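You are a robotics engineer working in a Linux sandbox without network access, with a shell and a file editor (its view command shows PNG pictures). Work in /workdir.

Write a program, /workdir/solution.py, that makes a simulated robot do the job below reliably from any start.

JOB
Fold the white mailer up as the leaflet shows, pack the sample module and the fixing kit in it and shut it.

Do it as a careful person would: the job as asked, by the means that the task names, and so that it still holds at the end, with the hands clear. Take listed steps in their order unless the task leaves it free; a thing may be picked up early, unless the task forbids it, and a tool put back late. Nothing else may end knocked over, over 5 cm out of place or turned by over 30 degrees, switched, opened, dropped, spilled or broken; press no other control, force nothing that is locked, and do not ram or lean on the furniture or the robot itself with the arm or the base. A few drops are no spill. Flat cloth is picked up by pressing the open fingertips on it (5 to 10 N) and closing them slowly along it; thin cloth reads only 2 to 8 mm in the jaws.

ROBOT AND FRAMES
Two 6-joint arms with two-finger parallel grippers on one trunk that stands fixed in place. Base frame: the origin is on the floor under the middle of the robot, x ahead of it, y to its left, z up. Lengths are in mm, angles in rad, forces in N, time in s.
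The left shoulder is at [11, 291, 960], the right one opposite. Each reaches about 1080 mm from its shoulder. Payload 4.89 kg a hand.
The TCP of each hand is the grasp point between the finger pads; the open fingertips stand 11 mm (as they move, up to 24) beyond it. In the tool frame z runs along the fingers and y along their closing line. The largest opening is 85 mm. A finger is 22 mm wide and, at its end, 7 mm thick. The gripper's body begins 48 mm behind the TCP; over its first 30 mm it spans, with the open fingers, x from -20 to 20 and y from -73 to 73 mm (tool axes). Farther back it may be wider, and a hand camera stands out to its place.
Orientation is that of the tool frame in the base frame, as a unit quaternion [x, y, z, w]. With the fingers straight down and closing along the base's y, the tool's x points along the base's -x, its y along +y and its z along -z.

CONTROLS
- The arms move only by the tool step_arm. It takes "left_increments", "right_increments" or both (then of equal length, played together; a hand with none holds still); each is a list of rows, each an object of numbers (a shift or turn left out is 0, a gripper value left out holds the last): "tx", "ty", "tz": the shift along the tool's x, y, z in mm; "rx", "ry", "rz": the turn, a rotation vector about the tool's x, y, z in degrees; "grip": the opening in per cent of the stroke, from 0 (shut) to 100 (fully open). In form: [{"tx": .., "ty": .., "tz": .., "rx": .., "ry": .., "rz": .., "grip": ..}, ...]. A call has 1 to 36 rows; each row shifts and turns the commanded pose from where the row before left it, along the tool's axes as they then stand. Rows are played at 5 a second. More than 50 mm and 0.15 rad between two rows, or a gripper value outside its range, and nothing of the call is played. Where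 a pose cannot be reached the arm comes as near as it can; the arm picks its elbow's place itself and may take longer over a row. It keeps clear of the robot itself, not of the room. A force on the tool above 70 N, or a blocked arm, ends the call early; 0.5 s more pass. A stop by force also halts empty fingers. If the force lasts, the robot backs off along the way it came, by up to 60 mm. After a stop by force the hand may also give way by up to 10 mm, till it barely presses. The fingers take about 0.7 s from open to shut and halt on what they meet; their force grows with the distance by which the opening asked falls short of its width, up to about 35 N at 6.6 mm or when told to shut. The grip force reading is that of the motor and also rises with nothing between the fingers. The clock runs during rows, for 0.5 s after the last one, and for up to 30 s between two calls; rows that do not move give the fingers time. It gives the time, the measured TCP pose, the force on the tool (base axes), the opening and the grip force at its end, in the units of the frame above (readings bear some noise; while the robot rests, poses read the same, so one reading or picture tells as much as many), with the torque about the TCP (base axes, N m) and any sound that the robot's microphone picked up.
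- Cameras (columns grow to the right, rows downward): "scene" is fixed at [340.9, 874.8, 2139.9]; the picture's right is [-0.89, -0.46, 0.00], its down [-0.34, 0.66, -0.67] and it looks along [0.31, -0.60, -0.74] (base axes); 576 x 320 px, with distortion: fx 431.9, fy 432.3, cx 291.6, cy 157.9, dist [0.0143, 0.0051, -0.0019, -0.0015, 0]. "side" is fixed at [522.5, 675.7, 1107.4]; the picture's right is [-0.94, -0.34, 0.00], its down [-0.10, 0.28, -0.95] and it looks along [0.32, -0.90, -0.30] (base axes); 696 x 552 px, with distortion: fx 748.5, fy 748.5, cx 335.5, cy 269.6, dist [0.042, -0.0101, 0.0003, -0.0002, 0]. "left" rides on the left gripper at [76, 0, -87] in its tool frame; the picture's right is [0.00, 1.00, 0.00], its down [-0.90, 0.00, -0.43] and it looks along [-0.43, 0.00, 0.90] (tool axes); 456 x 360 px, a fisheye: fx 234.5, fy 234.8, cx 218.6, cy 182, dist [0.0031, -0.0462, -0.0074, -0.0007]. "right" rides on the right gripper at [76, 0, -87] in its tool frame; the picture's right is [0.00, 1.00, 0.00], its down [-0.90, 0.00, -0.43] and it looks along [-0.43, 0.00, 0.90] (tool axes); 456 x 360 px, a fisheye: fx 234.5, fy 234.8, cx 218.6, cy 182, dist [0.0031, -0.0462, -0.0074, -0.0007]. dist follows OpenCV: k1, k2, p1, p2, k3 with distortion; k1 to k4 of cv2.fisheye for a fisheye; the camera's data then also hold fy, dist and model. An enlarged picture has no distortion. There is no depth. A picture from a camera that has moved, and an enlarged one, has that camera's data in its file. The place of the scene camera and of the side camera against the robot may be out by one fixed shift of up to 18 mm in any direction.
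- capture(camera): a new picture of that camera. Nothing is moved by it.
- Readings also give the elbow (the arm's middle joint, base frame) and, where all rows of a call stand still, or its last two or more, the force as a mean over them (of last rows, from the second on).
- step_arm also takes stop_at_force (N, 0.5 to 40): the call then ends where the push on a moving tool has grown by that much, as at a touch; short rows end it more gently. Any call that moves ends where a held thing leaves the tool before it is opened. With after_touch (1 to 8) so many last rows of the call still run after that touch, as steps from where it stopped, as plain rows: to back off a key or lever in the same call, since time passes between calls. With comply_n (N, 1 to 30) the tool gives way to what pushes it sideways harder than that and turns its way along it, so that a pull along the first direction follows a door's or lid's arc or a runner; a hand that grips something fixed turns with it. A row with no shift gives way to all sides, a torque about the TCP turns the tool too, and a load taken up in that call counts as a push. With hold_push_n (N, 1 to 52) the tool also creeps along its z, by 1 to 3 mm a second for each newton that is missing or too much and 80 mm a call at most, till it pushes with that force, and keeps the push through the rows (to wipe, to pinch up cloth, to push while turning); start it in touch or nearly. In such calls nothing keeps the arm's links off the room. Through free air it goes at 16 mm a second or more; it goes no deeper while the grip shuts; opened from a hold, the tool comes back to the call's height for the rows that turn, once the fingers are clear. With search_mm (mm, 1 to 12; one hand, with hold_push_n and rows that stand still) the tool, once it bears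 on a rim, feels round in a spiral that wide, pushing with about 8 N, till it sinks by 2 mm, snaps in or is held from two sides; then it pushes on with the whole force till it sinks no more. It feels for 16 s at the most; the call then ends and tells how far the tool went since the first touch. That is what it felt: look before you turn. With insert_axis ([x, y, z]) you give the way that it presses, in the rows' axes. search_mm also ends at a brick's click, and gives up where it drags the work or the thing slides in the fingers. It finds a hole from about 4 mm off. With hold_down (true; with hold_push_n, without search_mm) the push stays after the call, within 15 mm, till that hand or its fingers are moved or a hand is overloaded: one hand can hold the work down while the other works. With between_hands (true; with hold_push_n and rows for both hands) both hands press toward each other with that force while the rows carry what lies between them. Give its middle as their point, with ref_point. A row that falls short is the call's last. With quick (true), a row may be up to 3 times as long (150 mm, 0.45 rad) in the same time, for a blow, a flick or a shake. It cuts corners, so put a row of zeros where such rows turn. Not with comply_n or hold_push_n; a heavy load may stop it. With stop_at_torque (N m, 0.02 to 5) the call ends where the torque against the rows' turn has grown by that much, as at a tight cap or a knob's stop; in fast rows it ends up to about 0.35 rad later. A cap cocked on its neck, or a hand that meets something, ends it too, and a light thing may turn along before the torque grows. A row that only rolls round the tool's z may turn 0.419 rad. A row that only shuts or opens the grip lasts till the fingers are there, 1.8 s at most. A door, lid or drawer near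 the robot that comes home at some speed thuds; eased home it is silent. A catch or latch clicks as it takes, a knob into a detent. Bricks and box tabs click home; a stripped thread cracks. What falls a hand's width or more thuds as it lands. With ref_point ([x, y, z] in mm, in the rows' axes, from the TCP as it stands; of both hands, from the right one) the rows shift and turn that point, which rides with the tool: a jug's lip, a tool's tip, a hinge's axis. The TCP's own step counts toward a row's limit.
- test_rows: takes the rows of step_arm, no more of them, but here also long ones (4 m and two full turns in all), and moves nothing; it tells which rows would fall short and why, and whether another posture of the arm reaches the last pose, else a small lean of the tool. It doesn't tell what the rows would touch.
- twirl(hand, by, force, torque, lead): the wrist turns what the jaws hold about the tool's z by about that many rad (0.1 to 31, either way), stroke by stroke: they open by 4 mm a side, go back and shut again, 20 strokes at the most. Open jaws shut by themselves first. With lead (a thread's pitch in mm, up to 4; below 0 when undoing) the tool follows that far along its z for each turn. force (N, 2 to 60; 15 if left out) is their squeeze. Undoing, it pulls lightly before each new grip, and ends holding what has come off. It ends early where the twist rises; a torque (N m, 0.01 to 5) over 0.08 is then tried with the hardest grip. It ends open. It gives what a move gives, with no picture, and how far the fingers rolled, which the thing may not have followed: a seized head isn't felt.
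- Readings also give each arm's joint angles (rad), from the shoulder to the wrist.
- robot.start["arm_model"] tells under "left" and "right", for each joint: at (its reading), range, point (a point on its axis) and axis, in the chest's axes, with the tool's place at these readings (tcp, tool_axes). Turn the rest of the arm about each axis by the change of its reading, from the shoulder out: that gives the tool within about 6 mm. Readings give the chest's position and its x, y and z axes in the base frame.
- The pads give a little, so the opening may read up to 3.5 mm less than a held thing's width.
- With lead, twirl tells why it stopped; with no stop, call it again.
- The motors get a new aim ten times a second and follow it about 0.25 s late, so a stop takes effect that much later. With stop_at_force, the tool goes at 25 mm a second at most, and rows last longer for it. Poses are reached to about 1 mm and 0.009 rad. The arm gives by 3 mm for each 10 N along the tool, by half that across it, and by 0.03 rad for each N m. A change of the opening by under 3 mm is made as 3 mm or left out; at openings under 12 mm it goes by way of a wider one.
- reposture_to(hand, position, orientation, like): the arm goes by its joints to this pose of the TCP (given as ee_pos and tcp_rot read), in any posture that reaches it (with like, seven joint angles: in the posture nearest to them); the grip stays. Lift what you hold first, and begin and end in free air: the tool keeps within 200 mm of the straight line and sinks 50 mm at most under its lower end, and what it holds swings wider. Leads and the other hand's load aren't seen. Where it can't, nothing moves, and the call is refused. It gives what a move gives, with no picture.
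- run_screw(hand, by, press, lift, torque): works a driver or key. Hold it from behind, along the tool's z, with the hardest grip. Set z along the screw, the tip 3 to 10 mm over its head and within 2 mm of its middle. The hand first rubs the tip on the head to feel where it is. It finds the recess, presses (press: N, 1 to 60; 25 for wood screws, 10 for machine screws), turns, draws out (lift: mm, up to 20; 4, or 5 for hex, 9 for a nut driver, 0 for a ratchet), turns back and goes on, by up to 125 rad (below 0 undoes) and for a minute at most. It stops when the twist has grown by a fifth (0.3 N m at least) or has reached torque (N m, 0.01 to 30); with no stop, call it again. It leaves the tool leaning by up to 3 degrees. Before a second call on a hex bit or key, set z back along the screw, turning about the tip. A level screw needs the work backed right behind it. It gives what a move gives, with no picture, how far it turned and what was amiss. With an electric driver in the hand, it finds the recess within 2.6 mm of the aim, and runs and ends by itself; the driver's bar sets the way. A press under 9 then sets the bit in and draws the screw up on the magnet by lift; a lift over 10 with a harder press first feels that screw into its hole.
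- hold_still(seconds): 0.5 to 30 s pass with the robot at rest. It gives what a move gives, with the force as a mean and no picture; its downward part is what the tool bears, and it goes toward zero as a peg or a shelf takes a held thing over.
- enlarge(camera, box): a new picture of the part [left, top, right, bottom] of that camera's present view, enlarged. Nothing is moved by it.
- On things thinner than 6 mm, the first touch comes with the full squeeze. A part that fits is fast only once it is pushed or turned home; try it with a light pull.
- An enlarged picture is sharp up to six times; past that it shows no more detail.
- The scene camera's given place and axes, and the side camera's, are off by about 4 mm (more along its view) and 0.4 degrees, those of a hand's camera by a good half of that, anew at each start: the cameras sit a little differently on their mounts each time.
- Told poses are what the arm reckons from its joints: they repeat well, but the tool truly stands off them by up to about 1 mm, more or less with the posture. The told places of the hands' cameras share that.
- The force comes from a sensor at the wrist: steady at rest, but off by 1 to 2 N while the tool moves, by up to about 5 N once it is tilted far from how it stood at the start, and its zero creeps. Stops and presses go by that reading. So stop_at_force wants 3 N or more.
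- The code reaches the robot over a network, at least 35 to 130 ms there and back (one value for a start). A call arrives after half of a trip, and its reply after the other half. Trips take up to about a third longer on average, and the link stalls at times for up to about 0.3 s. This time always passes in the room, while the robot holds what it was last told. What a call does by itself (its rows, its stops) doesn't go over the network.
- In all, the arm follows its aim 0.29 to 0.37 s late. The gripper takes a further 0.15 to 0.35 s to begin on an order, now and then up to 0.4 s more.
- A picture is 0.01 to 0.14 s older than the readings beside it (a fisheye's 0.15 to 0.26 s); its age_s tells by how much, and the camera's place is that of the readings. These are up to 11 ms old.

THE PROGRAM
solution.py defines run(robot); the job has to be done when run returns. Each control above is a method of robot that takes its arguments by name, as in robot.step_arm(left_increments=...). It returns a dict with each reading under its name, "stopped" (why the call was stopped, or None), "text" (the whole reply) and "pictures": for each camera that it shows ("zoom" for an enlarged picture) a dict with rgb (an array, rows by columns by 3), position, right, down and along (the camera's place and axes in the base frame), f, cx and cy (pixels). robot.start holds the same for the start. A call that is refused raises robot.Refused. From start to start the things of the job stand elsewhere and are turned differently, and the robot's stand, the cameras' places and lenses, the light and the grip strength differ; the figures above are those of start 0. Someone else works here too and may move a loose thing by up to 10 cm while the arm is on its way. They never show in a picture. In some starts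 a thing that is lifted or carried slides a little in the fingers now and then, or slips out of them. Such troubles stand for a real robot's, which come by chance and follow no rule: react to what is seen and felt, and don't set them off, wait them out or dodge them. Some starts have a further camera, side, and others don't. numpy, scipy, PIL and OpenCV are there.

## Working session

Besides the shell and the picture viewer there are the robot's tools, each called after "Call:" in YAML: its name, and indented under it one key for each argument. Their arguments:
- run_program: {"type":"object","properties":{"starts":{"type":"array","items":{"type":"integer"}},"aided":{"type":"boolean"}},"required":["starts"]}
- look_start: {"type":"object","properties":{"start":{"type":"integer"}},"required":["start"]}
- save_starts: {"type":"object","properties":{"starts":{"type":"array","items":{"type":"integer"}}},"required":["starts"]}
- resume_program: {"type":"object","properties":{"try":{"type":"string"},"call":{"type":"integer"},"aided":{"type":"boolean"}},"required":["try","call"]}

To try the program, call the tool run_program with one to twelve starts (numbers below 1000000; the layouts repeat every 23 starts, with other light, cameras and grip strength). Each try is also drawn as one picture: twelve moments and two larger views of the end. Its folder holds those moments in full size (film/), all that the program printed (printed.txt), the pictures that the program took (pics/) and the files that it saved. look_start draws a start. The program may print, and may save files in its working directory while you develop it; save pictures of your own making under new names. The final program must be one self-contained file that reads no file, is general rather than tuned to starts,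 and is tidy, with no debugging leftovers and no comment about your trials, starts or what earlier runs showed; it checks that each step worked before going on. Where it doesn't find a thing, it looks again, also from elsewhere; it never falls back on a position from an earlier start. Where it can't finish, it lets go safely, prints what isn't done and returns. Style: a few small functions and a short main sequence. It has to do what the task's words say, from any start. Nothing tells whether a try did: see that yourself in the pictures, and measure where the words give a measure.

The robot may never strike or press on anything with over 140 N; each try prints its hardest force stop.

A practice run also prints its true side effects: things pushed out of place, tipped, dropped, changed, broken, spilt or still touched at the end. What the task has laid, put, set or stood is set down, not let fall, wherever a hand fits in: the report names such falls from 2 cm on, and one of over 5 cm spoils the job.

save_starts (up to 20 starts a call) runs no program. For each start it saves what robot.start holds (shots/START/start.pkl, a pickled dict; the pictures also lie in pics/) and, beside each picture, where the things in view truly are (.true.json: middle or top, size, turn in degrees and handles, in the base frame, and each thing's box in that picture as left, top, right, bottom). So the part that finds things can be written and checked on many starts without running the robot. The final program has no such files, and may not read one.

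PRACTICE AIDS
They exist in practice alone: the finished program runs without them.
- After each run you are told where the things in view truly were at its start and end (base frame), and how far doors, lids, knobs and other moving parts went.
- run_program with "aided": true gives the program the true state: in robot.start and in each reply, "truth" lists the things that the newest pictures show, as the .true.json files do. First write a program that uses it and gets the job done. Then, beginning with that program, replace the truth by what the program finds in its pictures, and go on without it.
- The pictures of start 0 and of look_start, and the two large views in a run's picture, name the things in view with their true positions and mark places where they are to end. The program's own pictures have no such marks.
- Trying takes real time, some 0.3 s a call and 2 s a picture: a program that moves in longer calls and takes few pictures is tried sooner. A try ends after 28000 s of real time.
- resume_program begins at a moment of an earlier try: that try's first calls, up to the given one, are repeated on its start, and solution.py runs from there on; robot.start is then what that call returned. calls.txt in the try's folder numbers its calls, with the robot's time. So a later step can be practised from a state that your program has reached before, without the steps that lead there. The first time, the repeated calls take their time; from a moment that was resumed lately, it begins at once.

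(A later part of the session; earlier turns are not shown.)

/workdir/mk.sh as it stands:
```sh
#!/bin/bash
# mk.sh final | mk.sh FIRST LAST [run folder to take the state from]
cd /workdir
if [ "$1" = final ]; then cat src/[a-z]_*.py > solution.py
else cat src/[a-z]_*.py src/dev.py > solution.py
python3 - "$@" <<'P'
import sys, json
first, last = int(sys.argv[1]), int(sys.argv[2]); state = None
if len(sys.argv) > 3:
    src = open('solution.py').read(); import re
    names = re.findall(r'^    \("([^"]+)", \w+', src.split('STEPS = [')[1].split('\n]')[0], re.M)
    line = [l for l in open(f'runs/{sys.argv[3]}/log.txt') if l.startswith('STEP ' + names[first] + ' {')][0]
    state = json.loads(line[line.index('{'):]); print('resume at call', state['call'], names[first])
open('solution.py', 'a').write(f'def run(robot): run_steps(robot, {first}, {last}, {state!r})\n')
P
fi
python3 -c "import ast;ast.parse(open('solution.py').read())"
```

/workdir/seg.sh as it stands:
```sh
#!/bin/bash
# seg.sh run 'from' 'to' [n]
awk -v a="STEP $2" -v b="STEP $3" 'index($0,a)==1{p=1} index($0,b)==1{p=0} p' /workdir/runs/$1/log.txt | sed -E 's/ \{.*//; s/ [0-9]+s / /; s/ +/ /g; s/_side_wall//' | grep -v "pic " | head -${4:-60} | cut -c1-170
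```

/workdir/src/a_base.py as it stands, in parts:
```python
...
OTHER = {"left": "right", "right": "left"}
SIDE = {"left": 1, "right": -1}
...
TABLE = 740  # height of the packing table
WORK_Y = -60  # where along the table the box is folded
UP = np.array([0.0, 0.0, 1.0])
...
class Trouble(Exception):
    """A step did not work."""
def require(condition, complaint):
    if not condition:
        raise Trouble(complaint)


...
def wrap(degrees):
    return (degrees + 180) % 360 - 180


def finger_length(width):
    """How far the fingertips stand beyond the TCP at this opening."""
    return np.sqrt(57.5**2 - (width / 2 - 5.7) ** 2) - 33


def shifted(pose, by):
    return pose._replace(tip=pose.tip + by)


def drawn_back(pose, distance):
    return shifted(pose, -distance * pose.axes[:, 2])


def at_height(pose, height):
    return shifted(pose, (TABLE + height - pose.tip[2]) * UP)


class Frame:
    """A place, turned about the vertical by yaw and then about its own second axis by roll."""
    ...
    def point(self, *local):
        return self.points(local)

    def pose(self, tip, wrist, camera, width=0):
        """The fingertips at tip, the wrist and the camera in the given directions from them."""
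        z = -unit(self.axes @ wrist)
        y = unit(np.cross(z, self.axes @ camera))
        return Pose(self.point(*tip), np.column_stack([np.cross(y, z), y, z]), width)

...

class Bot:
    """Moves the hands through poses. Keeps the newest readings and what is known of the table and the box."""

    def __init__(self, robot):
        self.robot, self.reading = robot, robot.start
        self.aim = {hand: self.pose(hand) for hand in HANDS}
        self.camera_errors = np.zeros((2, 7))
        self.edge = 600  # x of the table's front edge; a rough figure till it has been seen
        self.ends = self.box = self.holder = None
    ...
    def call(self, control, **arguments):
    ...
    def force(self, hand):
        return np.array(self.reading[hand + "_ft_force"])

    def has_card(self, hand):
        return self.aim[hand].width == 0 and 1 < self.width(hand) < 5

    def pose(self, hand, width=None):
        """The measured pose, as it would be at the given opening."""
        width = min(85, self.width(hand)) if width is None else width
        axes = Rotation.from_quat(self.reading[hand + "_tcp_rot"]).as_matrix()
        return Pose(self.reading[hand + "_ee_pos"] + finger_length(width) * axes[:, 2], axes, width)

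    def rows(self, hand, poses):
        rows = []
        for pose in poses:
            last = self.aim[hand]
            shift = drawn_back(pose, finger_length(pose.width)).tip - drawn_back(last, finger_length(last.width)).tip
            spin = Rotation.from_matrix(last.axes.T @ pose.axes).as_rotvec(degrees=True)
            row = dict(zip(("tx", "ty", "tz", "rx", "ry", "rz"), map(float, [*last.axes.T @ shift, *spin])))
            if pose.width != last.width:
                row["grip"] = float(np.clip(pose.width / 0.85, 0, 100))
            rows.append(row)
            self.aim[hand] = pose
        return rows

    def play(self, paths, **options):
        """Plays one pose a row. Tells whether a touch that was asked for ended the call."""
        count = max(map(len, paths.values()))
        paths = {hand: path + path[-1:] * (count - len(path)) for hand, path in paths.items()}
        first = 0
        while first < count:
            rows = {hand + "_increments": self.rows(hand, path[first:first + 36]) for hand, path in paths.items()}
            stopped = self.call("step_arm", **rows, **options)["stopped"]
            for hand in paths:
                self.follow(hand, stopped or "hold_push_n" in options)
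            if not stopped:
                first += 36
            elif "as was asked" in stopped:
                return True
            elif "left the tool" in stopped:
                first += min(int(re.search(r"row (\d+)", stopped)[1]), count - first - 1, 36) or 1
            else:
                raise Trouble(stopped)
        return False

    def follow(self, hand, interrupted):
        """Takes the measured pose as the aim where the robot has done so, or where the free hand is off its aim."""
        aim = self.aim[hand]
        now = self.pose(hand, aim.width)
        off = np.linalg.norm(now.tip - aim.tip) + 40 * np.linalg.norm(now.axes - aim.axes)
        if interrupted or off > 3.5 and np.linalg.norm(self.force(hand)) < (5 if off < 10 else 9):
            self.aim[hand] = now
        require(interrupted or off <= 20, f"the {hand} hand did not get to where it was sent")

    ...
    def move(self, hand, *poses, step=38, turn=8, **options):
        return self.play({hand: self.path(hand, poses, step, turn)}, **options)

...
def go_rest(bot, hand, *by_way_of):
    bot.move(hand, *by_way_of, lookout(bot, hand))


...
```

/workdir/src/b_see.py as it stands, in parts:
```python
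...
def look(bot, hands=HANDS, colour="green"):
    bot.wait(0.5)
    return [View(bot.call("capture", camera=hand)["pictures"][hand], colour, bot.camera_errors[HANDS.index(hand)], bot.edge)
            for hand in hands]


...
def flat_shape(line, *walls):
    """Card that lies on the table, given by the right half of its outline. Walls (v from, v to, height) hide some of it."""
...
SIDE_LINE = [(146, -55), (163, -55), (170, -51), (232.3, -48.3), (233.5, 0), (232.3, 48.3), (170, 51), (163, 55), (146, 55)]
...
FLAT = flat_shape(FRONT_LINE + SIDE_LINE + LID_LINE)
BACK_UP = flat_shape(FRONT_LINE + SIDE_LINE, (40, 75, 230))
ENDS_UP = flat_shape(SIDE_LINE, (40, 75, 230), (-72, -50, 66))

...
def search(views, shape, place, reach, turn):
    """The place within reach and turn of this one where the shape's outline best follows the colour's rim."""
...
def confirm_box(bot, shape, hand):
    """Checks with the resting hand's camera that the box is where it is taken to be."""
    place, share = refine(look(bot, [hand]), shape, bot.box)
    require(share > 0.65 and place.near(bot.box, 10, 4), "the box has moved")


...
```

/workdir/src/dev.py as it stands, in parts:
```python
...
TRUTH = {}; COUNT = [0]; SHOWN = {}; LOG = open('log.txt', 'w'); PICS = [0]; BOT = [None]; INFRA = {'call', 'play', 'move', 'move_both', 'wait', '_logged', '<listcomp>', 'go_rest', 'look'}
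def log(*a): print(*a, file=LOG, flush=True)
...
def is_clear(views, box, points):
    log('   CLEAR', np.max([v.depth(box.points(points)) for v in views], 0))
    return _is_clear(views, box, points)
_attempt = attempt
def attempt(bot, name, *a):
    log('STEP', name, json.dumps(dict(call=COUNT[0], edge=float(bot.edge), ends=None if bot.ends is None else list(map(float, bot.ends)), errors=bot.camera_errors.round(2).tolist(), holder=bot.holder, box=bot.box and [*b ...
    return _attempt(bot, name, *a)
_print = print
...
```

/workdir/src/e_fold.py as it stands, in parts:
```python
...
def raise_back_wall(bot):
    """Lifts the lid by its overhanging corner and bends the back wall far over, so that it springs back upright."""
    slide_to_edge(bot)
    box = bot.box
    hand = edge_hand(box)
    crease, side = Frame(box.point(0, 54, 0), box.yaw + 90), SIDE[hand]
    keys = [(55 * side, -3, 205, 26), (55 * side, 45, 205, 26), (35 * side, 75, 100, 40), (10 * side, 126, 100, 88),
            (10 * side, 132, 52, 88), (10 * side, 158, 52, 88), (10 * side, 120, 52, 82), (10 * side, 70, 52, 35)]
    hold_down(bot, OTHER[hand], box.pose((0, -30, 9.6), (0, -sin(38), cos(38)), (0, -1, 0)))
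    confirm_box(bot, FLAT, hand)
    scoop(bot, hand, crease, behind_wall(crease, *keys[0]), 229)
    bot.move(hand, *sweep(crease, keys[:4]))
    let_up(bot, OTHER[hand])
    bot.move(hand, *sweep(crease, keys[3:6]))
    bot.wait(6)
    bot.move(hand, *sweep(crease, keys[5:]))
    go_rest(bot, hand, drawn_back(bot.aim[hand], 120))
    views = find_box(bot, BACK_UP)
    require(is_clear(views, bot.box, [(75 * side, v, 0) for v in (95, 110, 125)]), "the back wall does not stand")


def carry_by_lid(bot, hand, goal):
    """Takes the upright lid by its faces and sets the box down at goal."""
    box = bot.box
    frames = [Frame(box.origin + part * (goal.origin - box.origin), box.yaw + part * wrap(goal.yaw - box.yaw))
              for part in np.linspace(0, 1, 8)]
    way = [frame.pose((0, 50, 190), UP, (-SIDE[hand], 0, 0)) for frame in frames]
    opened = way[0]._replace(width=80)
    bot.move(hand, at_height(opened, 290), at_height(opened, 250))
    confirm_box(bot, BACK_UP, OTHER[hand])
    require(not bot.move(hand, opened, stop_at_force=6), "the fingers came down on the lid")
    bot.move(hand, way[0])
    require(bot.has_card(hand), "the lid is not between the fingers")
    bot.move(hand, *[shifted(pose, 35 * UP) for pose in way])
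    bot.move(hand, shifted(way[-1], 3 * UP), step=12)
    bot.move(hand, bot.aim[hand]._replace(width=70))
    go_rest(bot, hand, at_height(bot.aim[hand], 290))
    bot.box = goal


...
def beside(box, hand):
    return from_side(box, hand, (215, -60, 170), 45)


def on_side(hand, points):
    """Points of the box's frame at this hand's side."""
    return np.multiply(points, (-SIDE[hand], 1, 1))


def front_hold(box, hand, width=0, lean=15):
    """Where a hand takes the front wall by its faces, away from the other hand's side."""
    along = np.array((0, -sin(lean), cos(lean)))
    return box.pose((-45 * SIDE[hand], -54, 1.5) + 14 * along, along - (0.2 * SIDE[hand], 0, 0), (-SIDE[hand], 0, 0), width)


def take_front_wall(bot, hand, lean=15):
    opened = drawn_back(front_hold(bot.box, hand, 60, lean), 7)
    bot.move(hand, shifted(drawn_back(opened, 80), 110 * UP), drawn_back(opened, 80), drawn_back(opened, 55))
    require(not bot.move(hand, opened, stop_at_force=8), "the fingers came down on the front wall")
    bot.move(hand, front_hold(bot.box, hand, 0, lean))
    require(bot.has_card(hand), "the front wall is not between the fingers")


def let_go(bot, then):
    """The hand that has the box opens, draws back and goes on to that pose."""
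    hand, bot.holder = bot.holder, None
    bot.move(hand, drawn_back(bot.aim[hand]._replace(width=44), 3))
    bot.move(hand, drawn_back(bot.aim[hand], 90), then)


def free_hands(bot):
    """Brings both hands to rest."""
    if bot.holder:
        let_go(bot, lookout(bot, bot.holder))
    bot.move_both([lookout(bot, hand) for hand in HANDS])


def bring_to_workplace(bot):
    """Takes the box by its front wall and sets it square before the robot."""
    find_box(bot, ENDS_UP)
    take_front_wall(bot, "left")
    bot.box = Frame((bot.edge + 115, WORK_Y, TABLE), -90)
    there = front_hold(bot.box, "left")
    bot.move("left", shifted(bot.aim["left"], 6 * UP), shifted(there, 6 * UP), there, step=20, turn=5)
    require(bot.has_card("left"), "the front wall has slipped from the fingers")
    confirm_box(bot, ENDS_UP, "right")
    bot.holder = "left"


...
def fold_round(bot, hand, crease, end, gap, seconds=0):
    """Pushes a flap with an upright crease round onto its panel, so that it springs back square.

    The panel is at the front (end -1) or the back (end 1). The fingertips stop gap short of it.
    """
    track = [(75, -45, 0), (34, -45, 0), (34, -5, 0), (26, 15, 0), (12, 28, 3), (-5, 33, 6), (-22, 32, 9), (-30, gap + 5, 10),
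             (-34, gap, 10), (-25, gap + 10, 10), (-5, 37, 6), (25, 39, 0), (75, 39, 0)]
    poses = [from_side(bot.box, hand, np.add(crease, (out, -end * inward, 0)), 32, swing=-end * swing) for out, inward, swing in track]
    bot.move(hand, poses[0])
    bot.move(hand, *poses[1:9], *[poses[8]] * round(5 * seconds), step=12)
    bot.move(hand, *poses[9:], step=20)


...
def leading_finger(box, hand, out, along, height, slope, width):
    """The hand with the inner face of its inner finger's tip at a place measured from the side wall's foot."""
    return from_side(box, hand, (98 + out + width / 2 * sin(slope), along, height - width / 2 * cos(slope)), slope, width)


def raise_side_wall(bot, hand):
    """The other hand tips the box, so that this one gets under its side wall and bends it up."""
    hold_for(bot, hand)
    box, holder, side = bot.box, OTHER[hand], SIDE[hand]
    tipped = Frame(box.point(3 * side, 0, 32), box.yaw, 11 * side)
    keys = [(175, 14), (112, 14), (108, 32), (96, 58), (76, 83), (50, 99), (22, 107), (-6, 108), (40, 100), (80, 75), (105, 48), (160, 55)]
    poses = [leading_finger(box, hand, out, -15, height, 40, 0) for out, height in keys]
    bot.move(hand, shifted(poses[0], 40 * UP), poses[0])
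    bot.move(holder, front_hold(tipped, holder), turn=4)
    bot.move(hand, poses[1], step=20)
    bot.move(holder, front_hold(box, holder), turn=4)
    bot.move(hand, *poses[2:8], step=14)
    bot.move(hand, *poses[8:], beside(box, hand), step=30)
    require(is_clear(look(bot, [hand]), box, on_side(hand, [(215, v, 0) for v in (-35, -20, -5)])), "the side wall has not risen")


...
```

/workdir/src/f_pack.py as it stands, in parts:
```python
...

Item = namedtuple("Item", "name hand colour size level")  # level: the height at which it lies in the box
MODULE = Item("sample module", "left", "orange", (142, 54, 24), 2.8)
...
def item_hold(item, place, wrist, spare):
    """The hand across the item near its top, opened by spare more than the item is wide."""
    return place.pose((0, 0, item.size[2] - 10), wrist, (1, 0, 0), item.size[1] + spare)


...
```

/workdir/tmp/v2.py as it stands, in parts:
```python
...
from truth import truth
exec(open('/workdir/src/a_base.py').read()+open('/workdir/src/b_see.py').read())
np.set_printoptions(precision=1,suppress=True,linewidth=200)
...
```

```bash
cd /workdir && for r in 043_start46 043_start56 043_start59 043_start63 043_start68 038_start13; do echo == $r; grep -E "carry_by_lid" runs/$r/log.txt | grep -E "box|B=|L=" | cut -c1-130 | sed 's/carry_by_lid//'; done; sed -n '/STEP putting the sample/,/STEP putting the fix/p' runs/043_start59/log.txt | cut -c1-230 | grep -v "pic "
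```

```text
== 043_start46
#120 192s :627 r F=0,1,-1 w=2.9 z=223 B=76 box(658,-59,765;-115,12)  
#121 194s :628 r F=0,1,0 w=2.9 z=191 B=86 box(656,-59,743;-115,1)  
#122 195s :629 r F=0,1,1 w=70.4 z=191 ro=0 box(656,-59,741;-115,0)  
== 043_start56
#116 186s :627 r F=0,0,-1 w=2.8 z=225 B=75 box(660,-58,765;-115,12)  
#117 187s :628 r F=0,0,0 w=2.8 z=193 B=86 box(657,-59,743;-115,1)  
#118 188s :629 r F=0,0,0 w=69.9 z=193 box(658,-59,741;-115,0)  
== 043_start59
#137 215s :625 l F=0,0,0 w=2.9 z=190 B=84 L=12 T=-5 box(691,-168,742;42,0)  
#138 219s :627 l F=-1,0,0 w=2.9 z=225 B=74 T=-3 box(657,-63,769;-65,8)  
#139 220s :628 l F=0,0,1 w=2.9 z=193 B=79 box(654,-64,743;-65,1)  
#140 222s :629 l F=0,0,0 w=69.9 z=193 L=14 box(654,-64,741;-65,0)  
== 043_start63
#103 158s :625 r F=0,0,0 w=2.8 z=190 B=88 T=-3 box(663,-50,742;163,0)  
#104 162s :627 r F=0,0,0 w=2.8 z=225 B=76 L=4 box(661,-59,765;-115,12)  
#105 163s :628 r F=1,0,0 w=2.8 z=194 B=86 T=-1 box(659,-58,743;-115,1)  
#106 164s :629 r F=0,0,0 w=70.0 z=193 ro=0 box(659,-58,741;-115,0)  
== 043_start68
#114 184s :625 l F=0,0,1 w=2.9 z=189 B=86 T=-4 box(677,-170,742;20,0)  
#115 188s :627 l F=0,0,0 w=2.9 z=225 B=74 L=7 box(661,-62,766;-65,11)  
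#116 189s :628 l F=0,0,0 w=2.9 z=192 B=83 T=-2 box(657,-64,743;-65,1)  
#117 191s :629 l F=0,0,0 w=70.1 z=192 box(657,-64,741;-65,0)  
== 038_start13
#100 156s :571 l F=0,0,1 w=2.8 z=191 B=83 T=-5 box(687,-179,741;37,0)  
#101 160s :573 l F=0,0,0 w=2.8 z=225 B=73 L=11 T=-3 box(656,-65,767;-65,9)  
#102 161s :574 l F=1,-1,4 w=2.8 z=192 B=80 box(651,-67,742;-65,0)  
#103 163s :575 l F=0,0,0 w=70.0 z=190 B=78 L=14  
STEP putting the sample module aside {"call": 12, "edge": 594.0, "ends": [-790.0, 440.0], "errors": [[0.0, -1.66, 1.33, 0.02, 1.18, 1.51, 0.67], [-0.77, 2.34, -0.01, -0.63, -0.07, 0.98, 1.12]], "holder": null, "box": [781.0, -306.
#13 20s spot_item:843 l F=0,0,1 w=85.2 z=290 r F=0,0,0 w=0.0 z=290   
#17 23s pick:886 l F=0,0,1 w=82.4 z=110   
   FIT item n=1 (718,166;96) share=1.00 err 1.8,-0.5,0.5
#20 28s pick:886 l F=0,0,0 w=82.4 z=110   
   FIT item n=1 (715,164;96) share=1.00 err -0.7,-1.8,0.5
#23 30s pick:891 l F=1,-1,0 w=82.4 z=39   
#24 32s pick:892 l F=1,0,1 w=82.4 z=14   
#25 34s pick:893 l F=0,0,0 w=54.0 z=15   
#26 35s carry:911 l F=0,0,1 w=48.4 z=29 mod(726,183,752;109,0) STOP stopped in row 6 (left hand): the held thing left the tool;  stopped in row 6 (left hand): the held thing left the tool; the commanded pose is now the measured on
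#27 REFUSED row 1 steps farther than a row can; nothing moved
PRINT Trouble with putting the sample module aside: row 1 steps farther than a row can; nothing moved
#28 37s withdraw:229 l F=0,0,0 w=73.2 z=34   
PRINT Drawing the left hand back: the left hand did not get to where it was sent
#29 38s withdraw:231 r F=0,0,0 w=0.0 z=290   
#30 41s spot_item:843 l F=1,0,1 w=84.4 z=290 r F=0,0,0 w=0.0 z=290   
#34 45s pick:886 l F=1,0,1 w=84.4 z=111   
   FIT item n=1 (728,183;109) share=1.00 err 1.9,-0.2,-0.2
#37 49s pick:886 l F=0,1,1 w=84.4 z=111   
   FIT item n=1 (726,181;109) share=1.00 err -0.2,-1.6,-0.2
#40 51s pick:891 l F=0,0,1 w=84.4 z=40   
#41 53s pick:892 l F=1,0,1 w=84.0 z=15   
#42 54s pick:893 l F=1,0,0 w=54.0 z=15   
#43 57s carry:911 l F=0,0,1 w=48.0 z=29 mod(771,250,752;158,0) STOP stopped in row 10 (left hand): the held thing left the tool; stopped in row 10 (left hand): the held thing left the tool; the commanded pose is now the measured o
#44 58s carry:911 l F=0,0,1 w=48.0 z=29   
PRINT Trouble with putting the sample module aside: the sample module has slipped from the fingers
#45 60s withdraw:229 l F=0,0,1 w=73.2 z=34   
#46 62s withdraw:230 l F=1,0,0 w=72.8 z=270   
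#47 64s withdraw:231 l F=1,0,1 w=0.0 z=290   
#48 65s withdraw:231 r F=0,0,0 w=0.0 z=290   
#49 67s spot_item:843 l F=1,-1,1 w=85.2 z=290 r F=0,0,0 w=0.0 z=290   
#53 71s pick:886 l F=0,0,1 w=85.2 z=111   
   FIT item n=1 (771,250;157) share=1.00 err 0.3,-0.2,-0.5
#56 74s pick:886 l F=1,0,1 w=85.2 z=110   
   FIT item n=1 (772,249;157) share=1.00 err 0.5,-1.0,-0.5
#59 76s pick:891 l F=1,0,1 w=85.2 z=39   
#60 78s pick:892 l F=0,0,1 w=85.2 z=14   
#61 80s pick:893 l F=0,-1,0 w=54.0 z=14   
#62 81s carry:911 l F=1,0,-1 w=54.0 z=29 mod(793,282,767;180,0)  
#63 83s set_down:902 l F=1,0,-2 w=54.0 z=14 mod(793,282,752;180,0) STOP stopped in row 1 (left hand): the force on the tool changed  
#64 84s set_down:904 l F=1,0,2 w=62.4 z=13   
#65 86s set_down:905 l F=1,0,1 w=62.4 z=73   
#66 89s set_down:906 l F=1,0,1 w=0.0 z=290   
#67 91s spot_item:843 l F=0,0,1 w=85.2 z=290 r F=0,0,0 w=0.0 z=290   
STEP putting the fixing kit aside {"call": 70, "edge": 594.0, "ends": [-790.0, 440.0], "errors": [[0.0, -1.66, 1.33, 0.02, 1.18, 1.51, 0.67], [-0.77, 2.34, -0.01, -0.63, -0.07, 0.98, 1.12]], "holder": null, "box": [781.0, -306.6, 
```

```bash
cd /workdir && ./seg.sh 043_start59 "setting the box" "standing the back" 100 | grep -vE "fold_round|lean_lid|pic " | cut -c1-170; ./seg.sh 043_start63 "packing the sample" "zz" 110 | grep -vE "pic |spot_item" | cut -c1-150
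```

```text
STEP setting the box square
 FIT ENDS_UP n=2 (659,-56;-64) share=1.00 err 1.8,-0.3,-0.3
#163 take_front_wall:688 l F=1,0,0 w=60.5 z=73 
#164 take_front_wall:689 l F=0,-1,0 w=60.5 z=20 
#165 take_front_wall:690 l F=2,-1,-1 w=2.9 z=14 F=75 
#166 bring_to_workplace:714 l F=0,-1,1 w=2.9 z=15 box(709,-59,742;-90,0) 
 FIT ENDS_UP n=1 (710,-58;-89) share=1.00 err 1.4,0.7,0.7
STEP leaning the lid back
#169 hold_for:724 l F=1,-1,1 w=2.9 z=15 
#170 hold_for:730 r F=1,-1,-2 w=0.0 z=170 
STEP folding the right ears in
#178 hold_for:724 l F=0,0,2 w=2.9 z=14 
#179 hold_for:730 r F=1,-1,-2 w=0.0 z=169 
#186 fold_ears:776 r F=1,-1,-2 w=0.0 z=99 
 CLEAR [ 8.7 11.4 14.1]
 CLEAR [ 9. 12.2 15.2]
#189 fold_ears:780 r F=1,-1,-2 w=0.0 z=169 
STEP folding the left ears in
#190 take_front_wall:688 r F=0,0,1 w=60.5 z=73 
#191 take_front_wall:689 r F=0,0,1 w=60.5 z=21 
#192 take_front_wall:690 r F=1,0,1 w=2.9 z=14 
#193 let_go:697 l F=1,-1,-1 w=43.9 z=17 box(709,-59,742;-90,0) 
#194 let_go:698 l F=1,-1,-3 w=0.0 z=209 
#195 hold_for:730 l F=0,-1,-3 w=0.0 z=169 
#202 fold_ears:776 l F=1,-1,-3 w=0.0 z=98 
 CLEAR [ 8.9 11.5 14.2]
 CLEAR [ 6.7 10. 13.3]
#205 fold_ears:780 l F=0,-1,-4 w=0.0 z=168 
STEP raising the left wall
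#206 hold_for:724 r F=0,0,1 w=2.9 z=14 
#207 hold_for:730 l F=0,-1,-3 w=0.0 z=169 
#208 raise:795 l F=1,-1,-4 w=0.0 z=12 
#209 raise:796 r F=1,-1,0 w=2.9 z=36 F=71 ro=5 rt=2 ri=2 box(709,-62,769;-90,11) 
#210 raise:797 l F=1,3,-3 w=0.0 z=12 
#211 raise:798 r F=1,1,3 w=2.9 z=14 F=75 lo=12 lt=7 li=6 ro=1 box(709,-60,742;-90,0) 
#212 raise:799 l F=0,1,-4 w=0.0 z=106 lo=91 lfe=92 lbe=92 
#213 raise:800 l F=0,-1,-3 w=0.0 z=169 lo=42 lt=1 li=1 lfe=87 lbe=85 
 CLEAR [69.9 66.5 65.7]
STEP raising the right wall
#216 take_front_wall:688 l F=0,-1,-1 w=60.5 z=73 
#217 take_front_wall:689 l F=1,-1,0 w=60.5 z=21 
#218 take_front_wall:690 l F=-1,-1,-1 w=3.2 z=14 
#219 let_go:697 r F=1,0,0 w=43.9 z=16 
#220 let_go:698 r F=1,-1,-2 w=0.0 z=208 
#221 hold_for:730 r F=1,-1,-1 w=0.0 z=169 
#222 raise:795 r F=1,-1,-1 w=0.0 z=12 
#223 raise:796 l F=1,-1,-2 w=2.9 z=37 F=72 rt=1 box(715,-59,747;-87,4) 
#224 raise:797 r F=4,-32,6 w=0.0 z=17 F=76 ro=4 rt=6 ri=10 box(715,-46,748;-86,4) 
#225 raise:798 l F=1,16,13 w=3.6 z=22 lo=40 ro=-0 box(716,-46,742;-87,0) 
#226 raise:799 r F=1,-1,-2 w=0.0 z=107 F=74 rt=-1 ri=17 box(715,-50,742;-88,0) 
#227 raise:800 r F=1,-1,-2 w=0.0 z=168 
 CLEAR [ 7.4 -3.2 -6.5]
PRINT Trouble with raising the right wall: the side wall has not risen
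#230 withdraw:229 r F=1,-1,-2 w=0.0 z=174 
#231 withdraw:230 r F=1,-1,-2 w=0.0 z=269 
#232 withdraw:231 r F=0,0,0 w=0.0 z=288 
#233 hold_for:724 l F=1,4,13 w=3.2 z=22 
#234 hold_for:730 r F=1,-1,-1 w=0.0 z=168 
#235 raise:795 r F=1,-1,-2 w=0.0 z=13 
#236 raise:796 l F=0,-2,-2 w=2.9 z=37 F=73 box(711,-52,761;-89,10) 
#237 raise:797 r F=1,-1,-2 w=0.0 z=12 
#238 raise:798 l F=-3,4,13 w=3.2 z=22 F=75 ro=5 rt=2 ri=22 box(712,-52,742;-89,0) 
#239 raise:799 r F=1,-2,-1 w=0.0 z=107 ro=73 rt=10 ri=37 
#240 raise:800 r F=1,-1,-1 w=0.0 z=169 ro=33 rt=1 ri=19 
 CLEAR [60.7 61.2 62.4]
STEP packing the sample module
#243 let_go:697 r F=0,0,0 w=44.0 z=19 
#244 let_go:698 r F=0,0,0 w=0.0 z=289 
#245 free_hands:705 l F=0,-1,0 w=0.0 z=290 r F=0,0,0 w=0.0 z=289 
 FIT TRAY n=2 (710,-62;-90) share=0.96 err 2.4,-0.5,0.1
#253 pick:886 l F=0,-1,0 w=82.4 z=110 
 FIT item n=1 (795,282;180) share=0.99 err 4.4,-0.3,-0.2
#256 pick:891 l F=1,-1,0 w=82.4 z=39 
#257 pick:892 l F=0,-1,0 w=82.4 z=14 
#258 pick:893 l F=1,0,0 w=54.0 z=15 
#259 carry:911 l F=1,0,-2 w=54.0 z=30 mod(710,162,767;90,0) 
 FIT TRAY n=1 (711,-58;-90) share=0.88 err 3.2,3.3,-0.3
#262 pack:943 l F=1,0,-1 w=54.0 z=90 mod(710,-58,828;90,0) 
#263 set_down:902 l F=1,-1,-2 w=54.0 z=25 box(712,-60,741;-90,0) mod(710,-58,762;90,0) STOP stopped in row 3 (left hand): the force on the tool change
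#264 set_down:904 l F=-1,-1,1 w=62.4 z=25 box(716,-62,742;-89,0) mod(714,-60,755;91,0) 
#265 set_down:905 l F=0,-1,0 w=62.4 z=84 L=-20 
#266 set_down:906 l F=0,0,0 w=0.0 z=291 
STEP packing the fixing kit
#271 free_hands:705 l F=1,-1,-1 w=0.0 z=290 r F=0,0,0 w=0.0 z=289 
 FIT TRAY n=2 (718,-63;-89) share=0.92 err 2.3,-0.6,0.3
#284 pick:886 r F=0,0,0 w=66.4 z=107 
 FIT item n=1 (796,-621;-179) share=1.00 err 0.8,1.8,0.9
#287 pick:891 r F=0,1,0 w=66.4 z=31 
#288 pick:892 r F=0,0,1 w=66.4 z=6 
#289 pick:893 r F=0,1,0 w=38.0 z=6 kit(795,-620,749;1,0) 
#290 carry:911 r F=0,0,0 w=38.0 z=24 kit(723,-281,767;91,1) 
 FIT TRAY n=1 (717,-61;-89) share=1.00 err 1.2,0.6,0.2
#293 pack:943 r F=0,0,0 w=38.0 z=92 kit(718,-62,835;91,1) 
#294 set_down:902 r F=0,0,1 w=38.0 z=34 kit(718,-62,776;91,0) STOP stopped in row 2 (right hand): the force on the tool changed 
#295 set_down:904 r F=0,0,0 w=46.0 z=33 
#296 set_down:905 r F=0,0,0 w=46.0 z=93 
#297 set_down:906 r F=0,1,0 w=0.0 z=289 
STEP folding the right wing
#302 free_hands:705 l F=0,-1,0 w=0.0 z=290 r F=0,0,0 w=0.0 z=288 
 FIT TRAY n=2 (718,-62;-89) share=0.97 err 1.9,0.0,0.2
#306 hold_flap:975 l F=0,0,0 w=85.2 z=248 
 FIT TRAY n=1 (719,-62;-89) share=0.92 err 3.1,-0.3,0.0
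#309 hold_flap:977 l F=0,0,1 w=85.2 z=183 
#310 hold_flap:978 l F=1,1,0 w=2.8 z=191 B=91 L=-6 T=4 
#311 hold_flap:980 l F=0,0,4 w=2.8 z=189 L=-4 
#312 fold_wing:986 r F=0,0,-1 w=0.0 z=200 
#313 fold_round:767 r F=0,0,-1 w=0.0 z=125 
#314 fold_round:768 r F=-1,0,-1 w=0.0 z=124 rw=163 box(715,-60,741;-89,0) kit(718,-60,776;91,0) 
#315 fold_round:769 r F=0,1,-1 w=0.0 z=125 rw=87 
#316 fold_wing:988 r F=0,0,0 w=0.0 z=288 
 CLEAR [15.2 11. 6.9]
STEP folding the left wing
#319 let_go:697 l F=0,-1,0 w=44.0 z=190 L=-11 T=2 
#320 let_go:698 l F=0,-1,-1 w=0.0 z=288 
#321 free_hands:705 l F=0,-1,-1 w=0.0 z=288 r F=0,0,0 w=0.0 z=288 
 FIT TRAY n=2 (718,-61;-89) share=0.91 err 2.9,-1.4,-0.1
#325 hold_flap:975 r F=0,0,0 w=85.2 z=246 
 FIT TRAY n=1 (717,-61;-89) share=0.99 err 2.4,-1.0,-0.2
#328 hold_flap:977 r F=0,0,0 w=85.2 z=181 
#329 hold_flap:978 r F=0,0,-1 w=2.8 z=189 L=-6 T=4 mod(714,-58,756;91,1) 
#330 hold_flap:980 r F=0,0,4 w=2.8 z=187 
#331 fold_wing:986 l F=-1,0,0 w=0.0 z=198 
#332 fold_round:767 l F=-1,0,-1 w=0.0 z=122 
#333 fold_round:768 l F=-2,1,-2 w=0.0 z=123 lw=163 
#334 fold_round:769 l F=0,0,-1 w=0.0 z=123 lw=87 
#335 fold_wing:988 l F=1,-1,0 w=0.0 z=288 
 CLEAR [11.2 7.7 4.2]
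STEP folding the tuck flap
#338 fold_flap:996 r F=0,2,8 w=2.8 z=172 L=-8 T=94 box(723,-60,741;-89,0) mod(719,-58,755;91,0) kit(723,-60,776;91,0) 
#339 fold_flap:997 rt=93 
#340 fold_flap:996 r F=-1,4,6 w=3.2 z=155 L=32 T=53 
#342 fold_flap:1000 r F=0,3,-1 w=40.0 z=170 L=11 
#343 fold_flap:1001 r F=0,0,0 w=0.0 z=289 
STEP shutting the lid
 FIT TRAY n=2 (725,-60;-89) share=0.89 err 2.1,-0.2,-0.3
#347 shut_lid:1026 r F=0,0,1 w=58.4 z=226 
 FIT TRAY n=1 (725,-60;-90) share=0.94 err 1.5,-0.1,-0.6
#350 shut_lid:1028 r F=-1,0,0 w=58.4 z=195 
#351 shut_lid:1029 r F=-1,0,5 w=35.6 z=129 L=36 T=109 
#352 shut_lid:1030 r F=-2,1,4 w=36.0 z=106 L=51 T=114 lw=88 
#353 shut_lid:1031 r F=0,1,3 w=60.4 z=58 L=90 T=89 rw=89 
#355 shut_lid:1033 r F=0,1,0 w=60.0 z=71 
#356 shut_lid:1034 r F=0,0,0 w=0.0 z=288 
 FIT TRAY n=2 (725,-60;-89) share=0.94 err 1.9,-0.1,-0.4
 CLEAR [4.5 3.9 2.9 5.7 5.4 5.2]
PRINT END F=89 B=91 L=91 T=89 lo=90 lt=90 li=90 ro=90 rt=93 ri=86 lfe=90 rfe=90 lbe=90 rbe=90 lw=89 rw=89 box(723,-60,741;-89,0) mod(719,-58,755;91,0)
```

```bash
cd /workdir && cp -r src src_043 && python3 - <<'P'
def sub(p,*pairs):
    s=open(p).read()
    for a,b in pairs:
        assert s.count(a)==1,(p,a,s.count(a)); s=s.replace(a,b)
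    open(p,'w').write(s)
s=open('src/a_base.py').read()
a=s.index('    def rows(self'); b=s.index('    def follow(')
s=s[:a]+'''    def play(self, paths, **options):
        """Plays one pose a row. Tells whether a touch that was asked for ended the call."""
        paths = {hand: path + path[-1:] * (max(map(len, paths.values())) - len(path)) for hand, path in paths.items()}
        while any(paths.values()):
            rows = {hand + "_increments": list(map(row_for, [self.aim[hand], *path], path[:36])) for hand, path in paths.items()}
            stopped = self.call("step_arm", **rows, **options)["stopped"]
            for hand, path in paths.items():
                self.follow(hand, path[:36][-1], stopped or "hold_push_n" in options)
            if not stopped:
                paths = {hand: path[36:] for hand, path in paths.items()}
            elif "as was asked" in stopped:
                return True
            elif "left the tool" in stopped and any("grip" in row for part in rows.values() for row in part):
                done = int(re.search(r"row (\\d+)", stopped)[1])  # card that yields to closing fingers is not lost
                paths = {hand: self.path(hand, path[done:] or path[-1:]) for hand, path in paths.items()}
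            else:
                raise Trouble(stopped)
        return False

'''+s[b:]
s=s.replace('''    def follow(self, hand, interrupted):
        """Takes the measured pose as the aim where the robot has done so, or where the free hand is off its aim."""
        aim = self.aim[hand]
''','''    def follow(self, hand, aim, interrupted):
        """Notes the hand's new aim: the measured pose where the robot has made it so, or where the free hand is off its aim."""
''').replace('''        if interrupted or off > 3.5 and np.linalg.norm(self.force(hand)) < (5 if off < 10 else 9):
            self.aim[hand] = now
''','''        adrift = off > 3.5 and np.linalg.norm(self.force(hand)) < (5 if off < 10 else 9)
        self.aim[hand] = now if interrupted or adrift else aim
''').replace('''class Bot:''','''def row_for(last, pose):
    """The row of step_arm that leads from the last pose to this one."""
    shift = drawn_back(pose, finger_length(pose.width)).tip - drawn_back(last, finger_length(last.width)).tip
    spin = Rotation.from_matrix(last.axes.T @ pose.axes).as_rotvec(degrees=True)
    row = dict(zip(("tx", "ty", "tz", "rx", "ry", "rz"), map(float, [*last.axes.T @ shift, *spin])))
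    if pose.width != last.width:
        row["grip"] = float(np.clip(pose.width / 0.85, 0, 100))
    return row


class Bot:''')
open('src/a_base.py','w').write(s)
sub('src/b_see.py',("SIDE_LINE, (40, 75, 230))\nENDS_UP = flat_shape(SIDE_LINE, (40, 75, 230),","SIDE_LINE, (10, 75, 230))\nENDS_UP = flat_shape(SIDE_LINE, (25, 85, 230),"))
sub('src/e_fold.py',
("(10 * side, 158, 52, 88)","(10 * side, 169, 52, 88)"),
('''def carry_by_lid(bot, hand, goal):
    """Takes the upright lid by its faces and sets the box down at goal."""
    box = bot.box
    frames = [Frame(box.origin + part * (goal.origin - box.origin), box.yaw + part * wrap(goal.yaw - box.yaw))
              for part in np.linspace(0, 1, 8)]
    way = [frame.pose((0, 50, 190), UP, (-SIDE[hand], 0, 0)) for frame in frames]
    opened = way[0]._replace(width=80)
    bot.move(hand, at_height(opened, 290), at_height(opened, 250))
    confirm_box(bot, BACK_UP, OTHER[hand])
    require(not bot.move(hand, opened, stop_at_force=6), "the fingers came down on the lid")
    bot.move(hand, way[0])
    require(bot.has_card(hand), "the lid is not between the fingers")
    bot.move(hand, *[shifted(pose, 35 * UP) for pose in way])
    bot.move(hand, shifted(way[-1], 3 * UP), step=12)
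    bot.move(hand, bot.aim[hand]._replace(width=70))
    go_rest(bot, hand, at_height(bot.aim[hand], 290))
    bot.box = goal
''','''def lid_hold(box, hand, behind=50, width=0):
    return box.pose((0, behind, 190), UP, (-SIDE[hand], 0, 0), width)


def carry_by_lid(bot, hand, goal):
    """Takes the upright lid by its faces and sets the box down at goal. Its place is noted on the way, should it slip."""
    start, opened = bot.box, lid_hold(bot.box, hand, 15, 85)
    bot.move(hand, at_height(opened, 290), at_height(opened, 250))
    confirm_box(bot, BACK_UP, OTHER[hand])
    require(not bot.move(hand, at_height(opened, 180), stop_at_force=6), "the fingers came down on the lid")
    bot.move(hand, lid_hold(start, hand), step=8)
    require(bot.has_card(hand), "the lid is not between the fingers")
    for part in np.linspace(0, 1, 4):
        bot.box = Frame(start.origin + part * (goal.origin - start.origin), start.yaw + part * wrap(goal.yaw - start.yaw))
        bot.move(hand, shifted(lid_hold(bot.box, hand), 35 * UP))
    bot.move(hand, shifted(lid_hold(goal, hand), 3 * UP), stop_at_force=3)
    bot.move(hand, bot.aim[hand]._replace(width=85))
    go_rest(bot, hand, at_height(bot.aim[hand], 290))
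'''),
('''def let_go(bot, then):''','''def lower_box(bot):
    """Sets the lifted box down on its place. If it touches early, it has slid in the fingers, which then take it anew."""
    if bot.move(bot.holder, front_hold(bot.box, bot.holder), turn=4, stop_at_force=6):
        regrip(bot)


def regrip(bot):
    hand = bot.holder
    bot.move(hand, drawn_back(bot.aim[hand]._replace(width=20), 2))
    bot.move(hand, drawn_back(front_hold(bot.box, hand, 20), 3), turn=4)
    bot.move(hand, front_hold(bot.box, hand))
    require(bot.has_card(hand), "the front wall is not between the fingers")


def let_go(bot, then):'''),
('''    take_front_wall(bot, "left")
    bot.box = Frame((bot.edge + 115, WORK_Y, TABLE), -90)
    there = front_hold(bot.box, "left")
    bot.move("left", shifted(bot.aim["left"], 6 * UP), shifted(there, 6 * UP), there, step=20, turn=5)
    require(bot.has_card("left"), "the front wall has slipped from the fingers")
    confirm_box(bot, ENDS_UP, "right")
    bot.holder = "left"
''','''    take_front_wall(bot, "left")
    bot.box = Frame((bot.edge + 115, WORK_Y, TABLE), -90)
    bot.move("left", shifted(bot.aim["left"], 6 * UP), shifted(front_hold(bot.box, "left"), 6 * UP), step=20, turn=5)
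    bot.holder = "left"
    lower_box(bot)
    confirm_box(bot, ENDS_UP, "right")
'''),
('''    """Takes the box by its front wall and sets it square before the robot."""
''','''    """Takes the box by its front wall and sets it square before the robot."""
    free_hands(bot)
'''),
("[(75, -45, 0), (34, -45, 0),","[(75, -52, 0), (34, -52, 0),"),
('''    keys = [(175, 14), (112, 14), (108, 32), (96, 58), (76, 83), (50, 99), (22, 107), (-6, 108), (40, 100), (80, 75), (105, 48), (160, 55)]
    poses = [leading_finger(box, hand, out, -15, height, 40, 0) for out, height in keys]
    bot.move(hand, shifted(poses[0], 40 * UP), poses[0])
    bot.move(holder, front_hold(tipped, holder), turn=4)
    bot.move(hand, poses[1], step=20)
    bot.move(holder, front_hold(box, holder), turn=4)
    bot.move(hand, *poses[2:8], step=14)
    bot.move(hand, *poses[8:], beside(box, hand), step=30)
    require(is_clear(look(bot, [hand]), box, on_side(hand, [(215, v, 0) for v in (-35, -20, -5)])), "the side wall has not risen")
''','''    under = [(155, 14), (112, 14)]
    up = [(108, 32), (96, 58), (76, 83), (50, 99), (22, 107), (-6, 108), (12, 80), (14, 50)]
    away = [(25, 70), (80, 65), (105, 48), (160, 55)]
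    under, up, away = ([leading_finger(box, hand, out, -15, height, 40, 0) for out, height in keys] for keys in (under, up, away))
    bot.move(hand, shifted(under[0], 40 * UP), under[0])
    bot.move(holder, front_hold(tipped, holder), turn=4)
    blocked = bot.move(hand, under[1], stop_at_force=4)
    if blocked:
        bot.move(hand, under[0])
    lower_box(bot)
    require(not blocked, "the fingers did not get under the side wall")
    bot.move(hand, *up, step=14)
    upright_wall = leading_finger(box, hand, 2, -15, 50, 40, 0)
    touched = bot.move(hand, shifted(upright_wall, 12 * side * box.axes[:, 0]), step=2, stop_at_force=4)
    offset = (bot.aim[hand].tip - upright_wall.tip) @ box.axes[:, 0]
    bot.move(hand, *away, beside(box, hand), step=30)
    require(touched and is_clear(look(bot, [hand]), box, on_side(hand, [(215, v, 0) for v in (-35, -20, -5)])), "the side wall has not risen")
    log("   OFFSET", offset)
    if abs(offset) > 30:
        bot.box = Frame(box.point(offset, 0, 0), box.yaw)
        regrip(bot)
'''))
sub('src/f_pack.py',('''"name hand colour size level")  # level: the height at which it lies in the box''','''"name hand colour size level depth")'''),
("Item = namedtuple","# level: the height at which it lies in the box; depth: how far down its sides the fingers may reach there\nItem = namedtuple"),
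(", 2.8)",", 2.8, 12)"),(", 26.8)",", 26.8, 14)"),("item.size[2] - 10), wrist","item.size[2] - item.depth), wrist"))
sub('src/dev.py',("    return _attempt(bot, name, *a)","""    t = TRUTH.get('white mailer')
    if t and bot.box: log('   BOXERR uv', ((np.array(t['centre']) - bot.box.origin) @ bot.box.axes)[:2], round(wrap(t['yaw'] - bot.box.yaw), 1))
    return _attempt(bot, name, *a)"""))
P
sed -i 's/^Fake.hold_still.*/&\nimport builtins; builtins.log=lambda *a:None/; s/(.meet the mat.,.click./("meet the mat","not risen","click"/' tmp/f4.py; python3 tmp/f4.py 0 20 0 3 13 2>&1 | tail -20
```

```text
== 0 edge 594 ends [-780  420]
179s row643   leaning the lid back joint(16, 'wrist', 'r')
292s row1046   standing the back wall upright joint(18, 'wrist', 'r')
   r16>(152,-3;-145) r21>(66,25;165) 475s
== 3 edge 642 ends [-830  370]
153s row560   raising the front wall joint(17, 'j3', 'l')
179s row648   leaning the lid back joint(16, 'wrist', 'r')
292s row1050   standing the back wall upright joint(18, 'wrist', 'r')
   r17>(123,-217;-2) r12>(81,-132;20) 475s
== 13 edge 594 ends [-780  450]
92s row334   raising the back wall joint(13, 'j3', 'l')
162s row585   leaning the lid back joint(16, 'wrist', 'r')
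275s row988   standing the back wall upright joint(18, 'wrist', 'r')
   r22>(90,-147;35) 458s
```

```bash
cd /workdir && ./mk.sh 0 99
```

```text
(no output)
```

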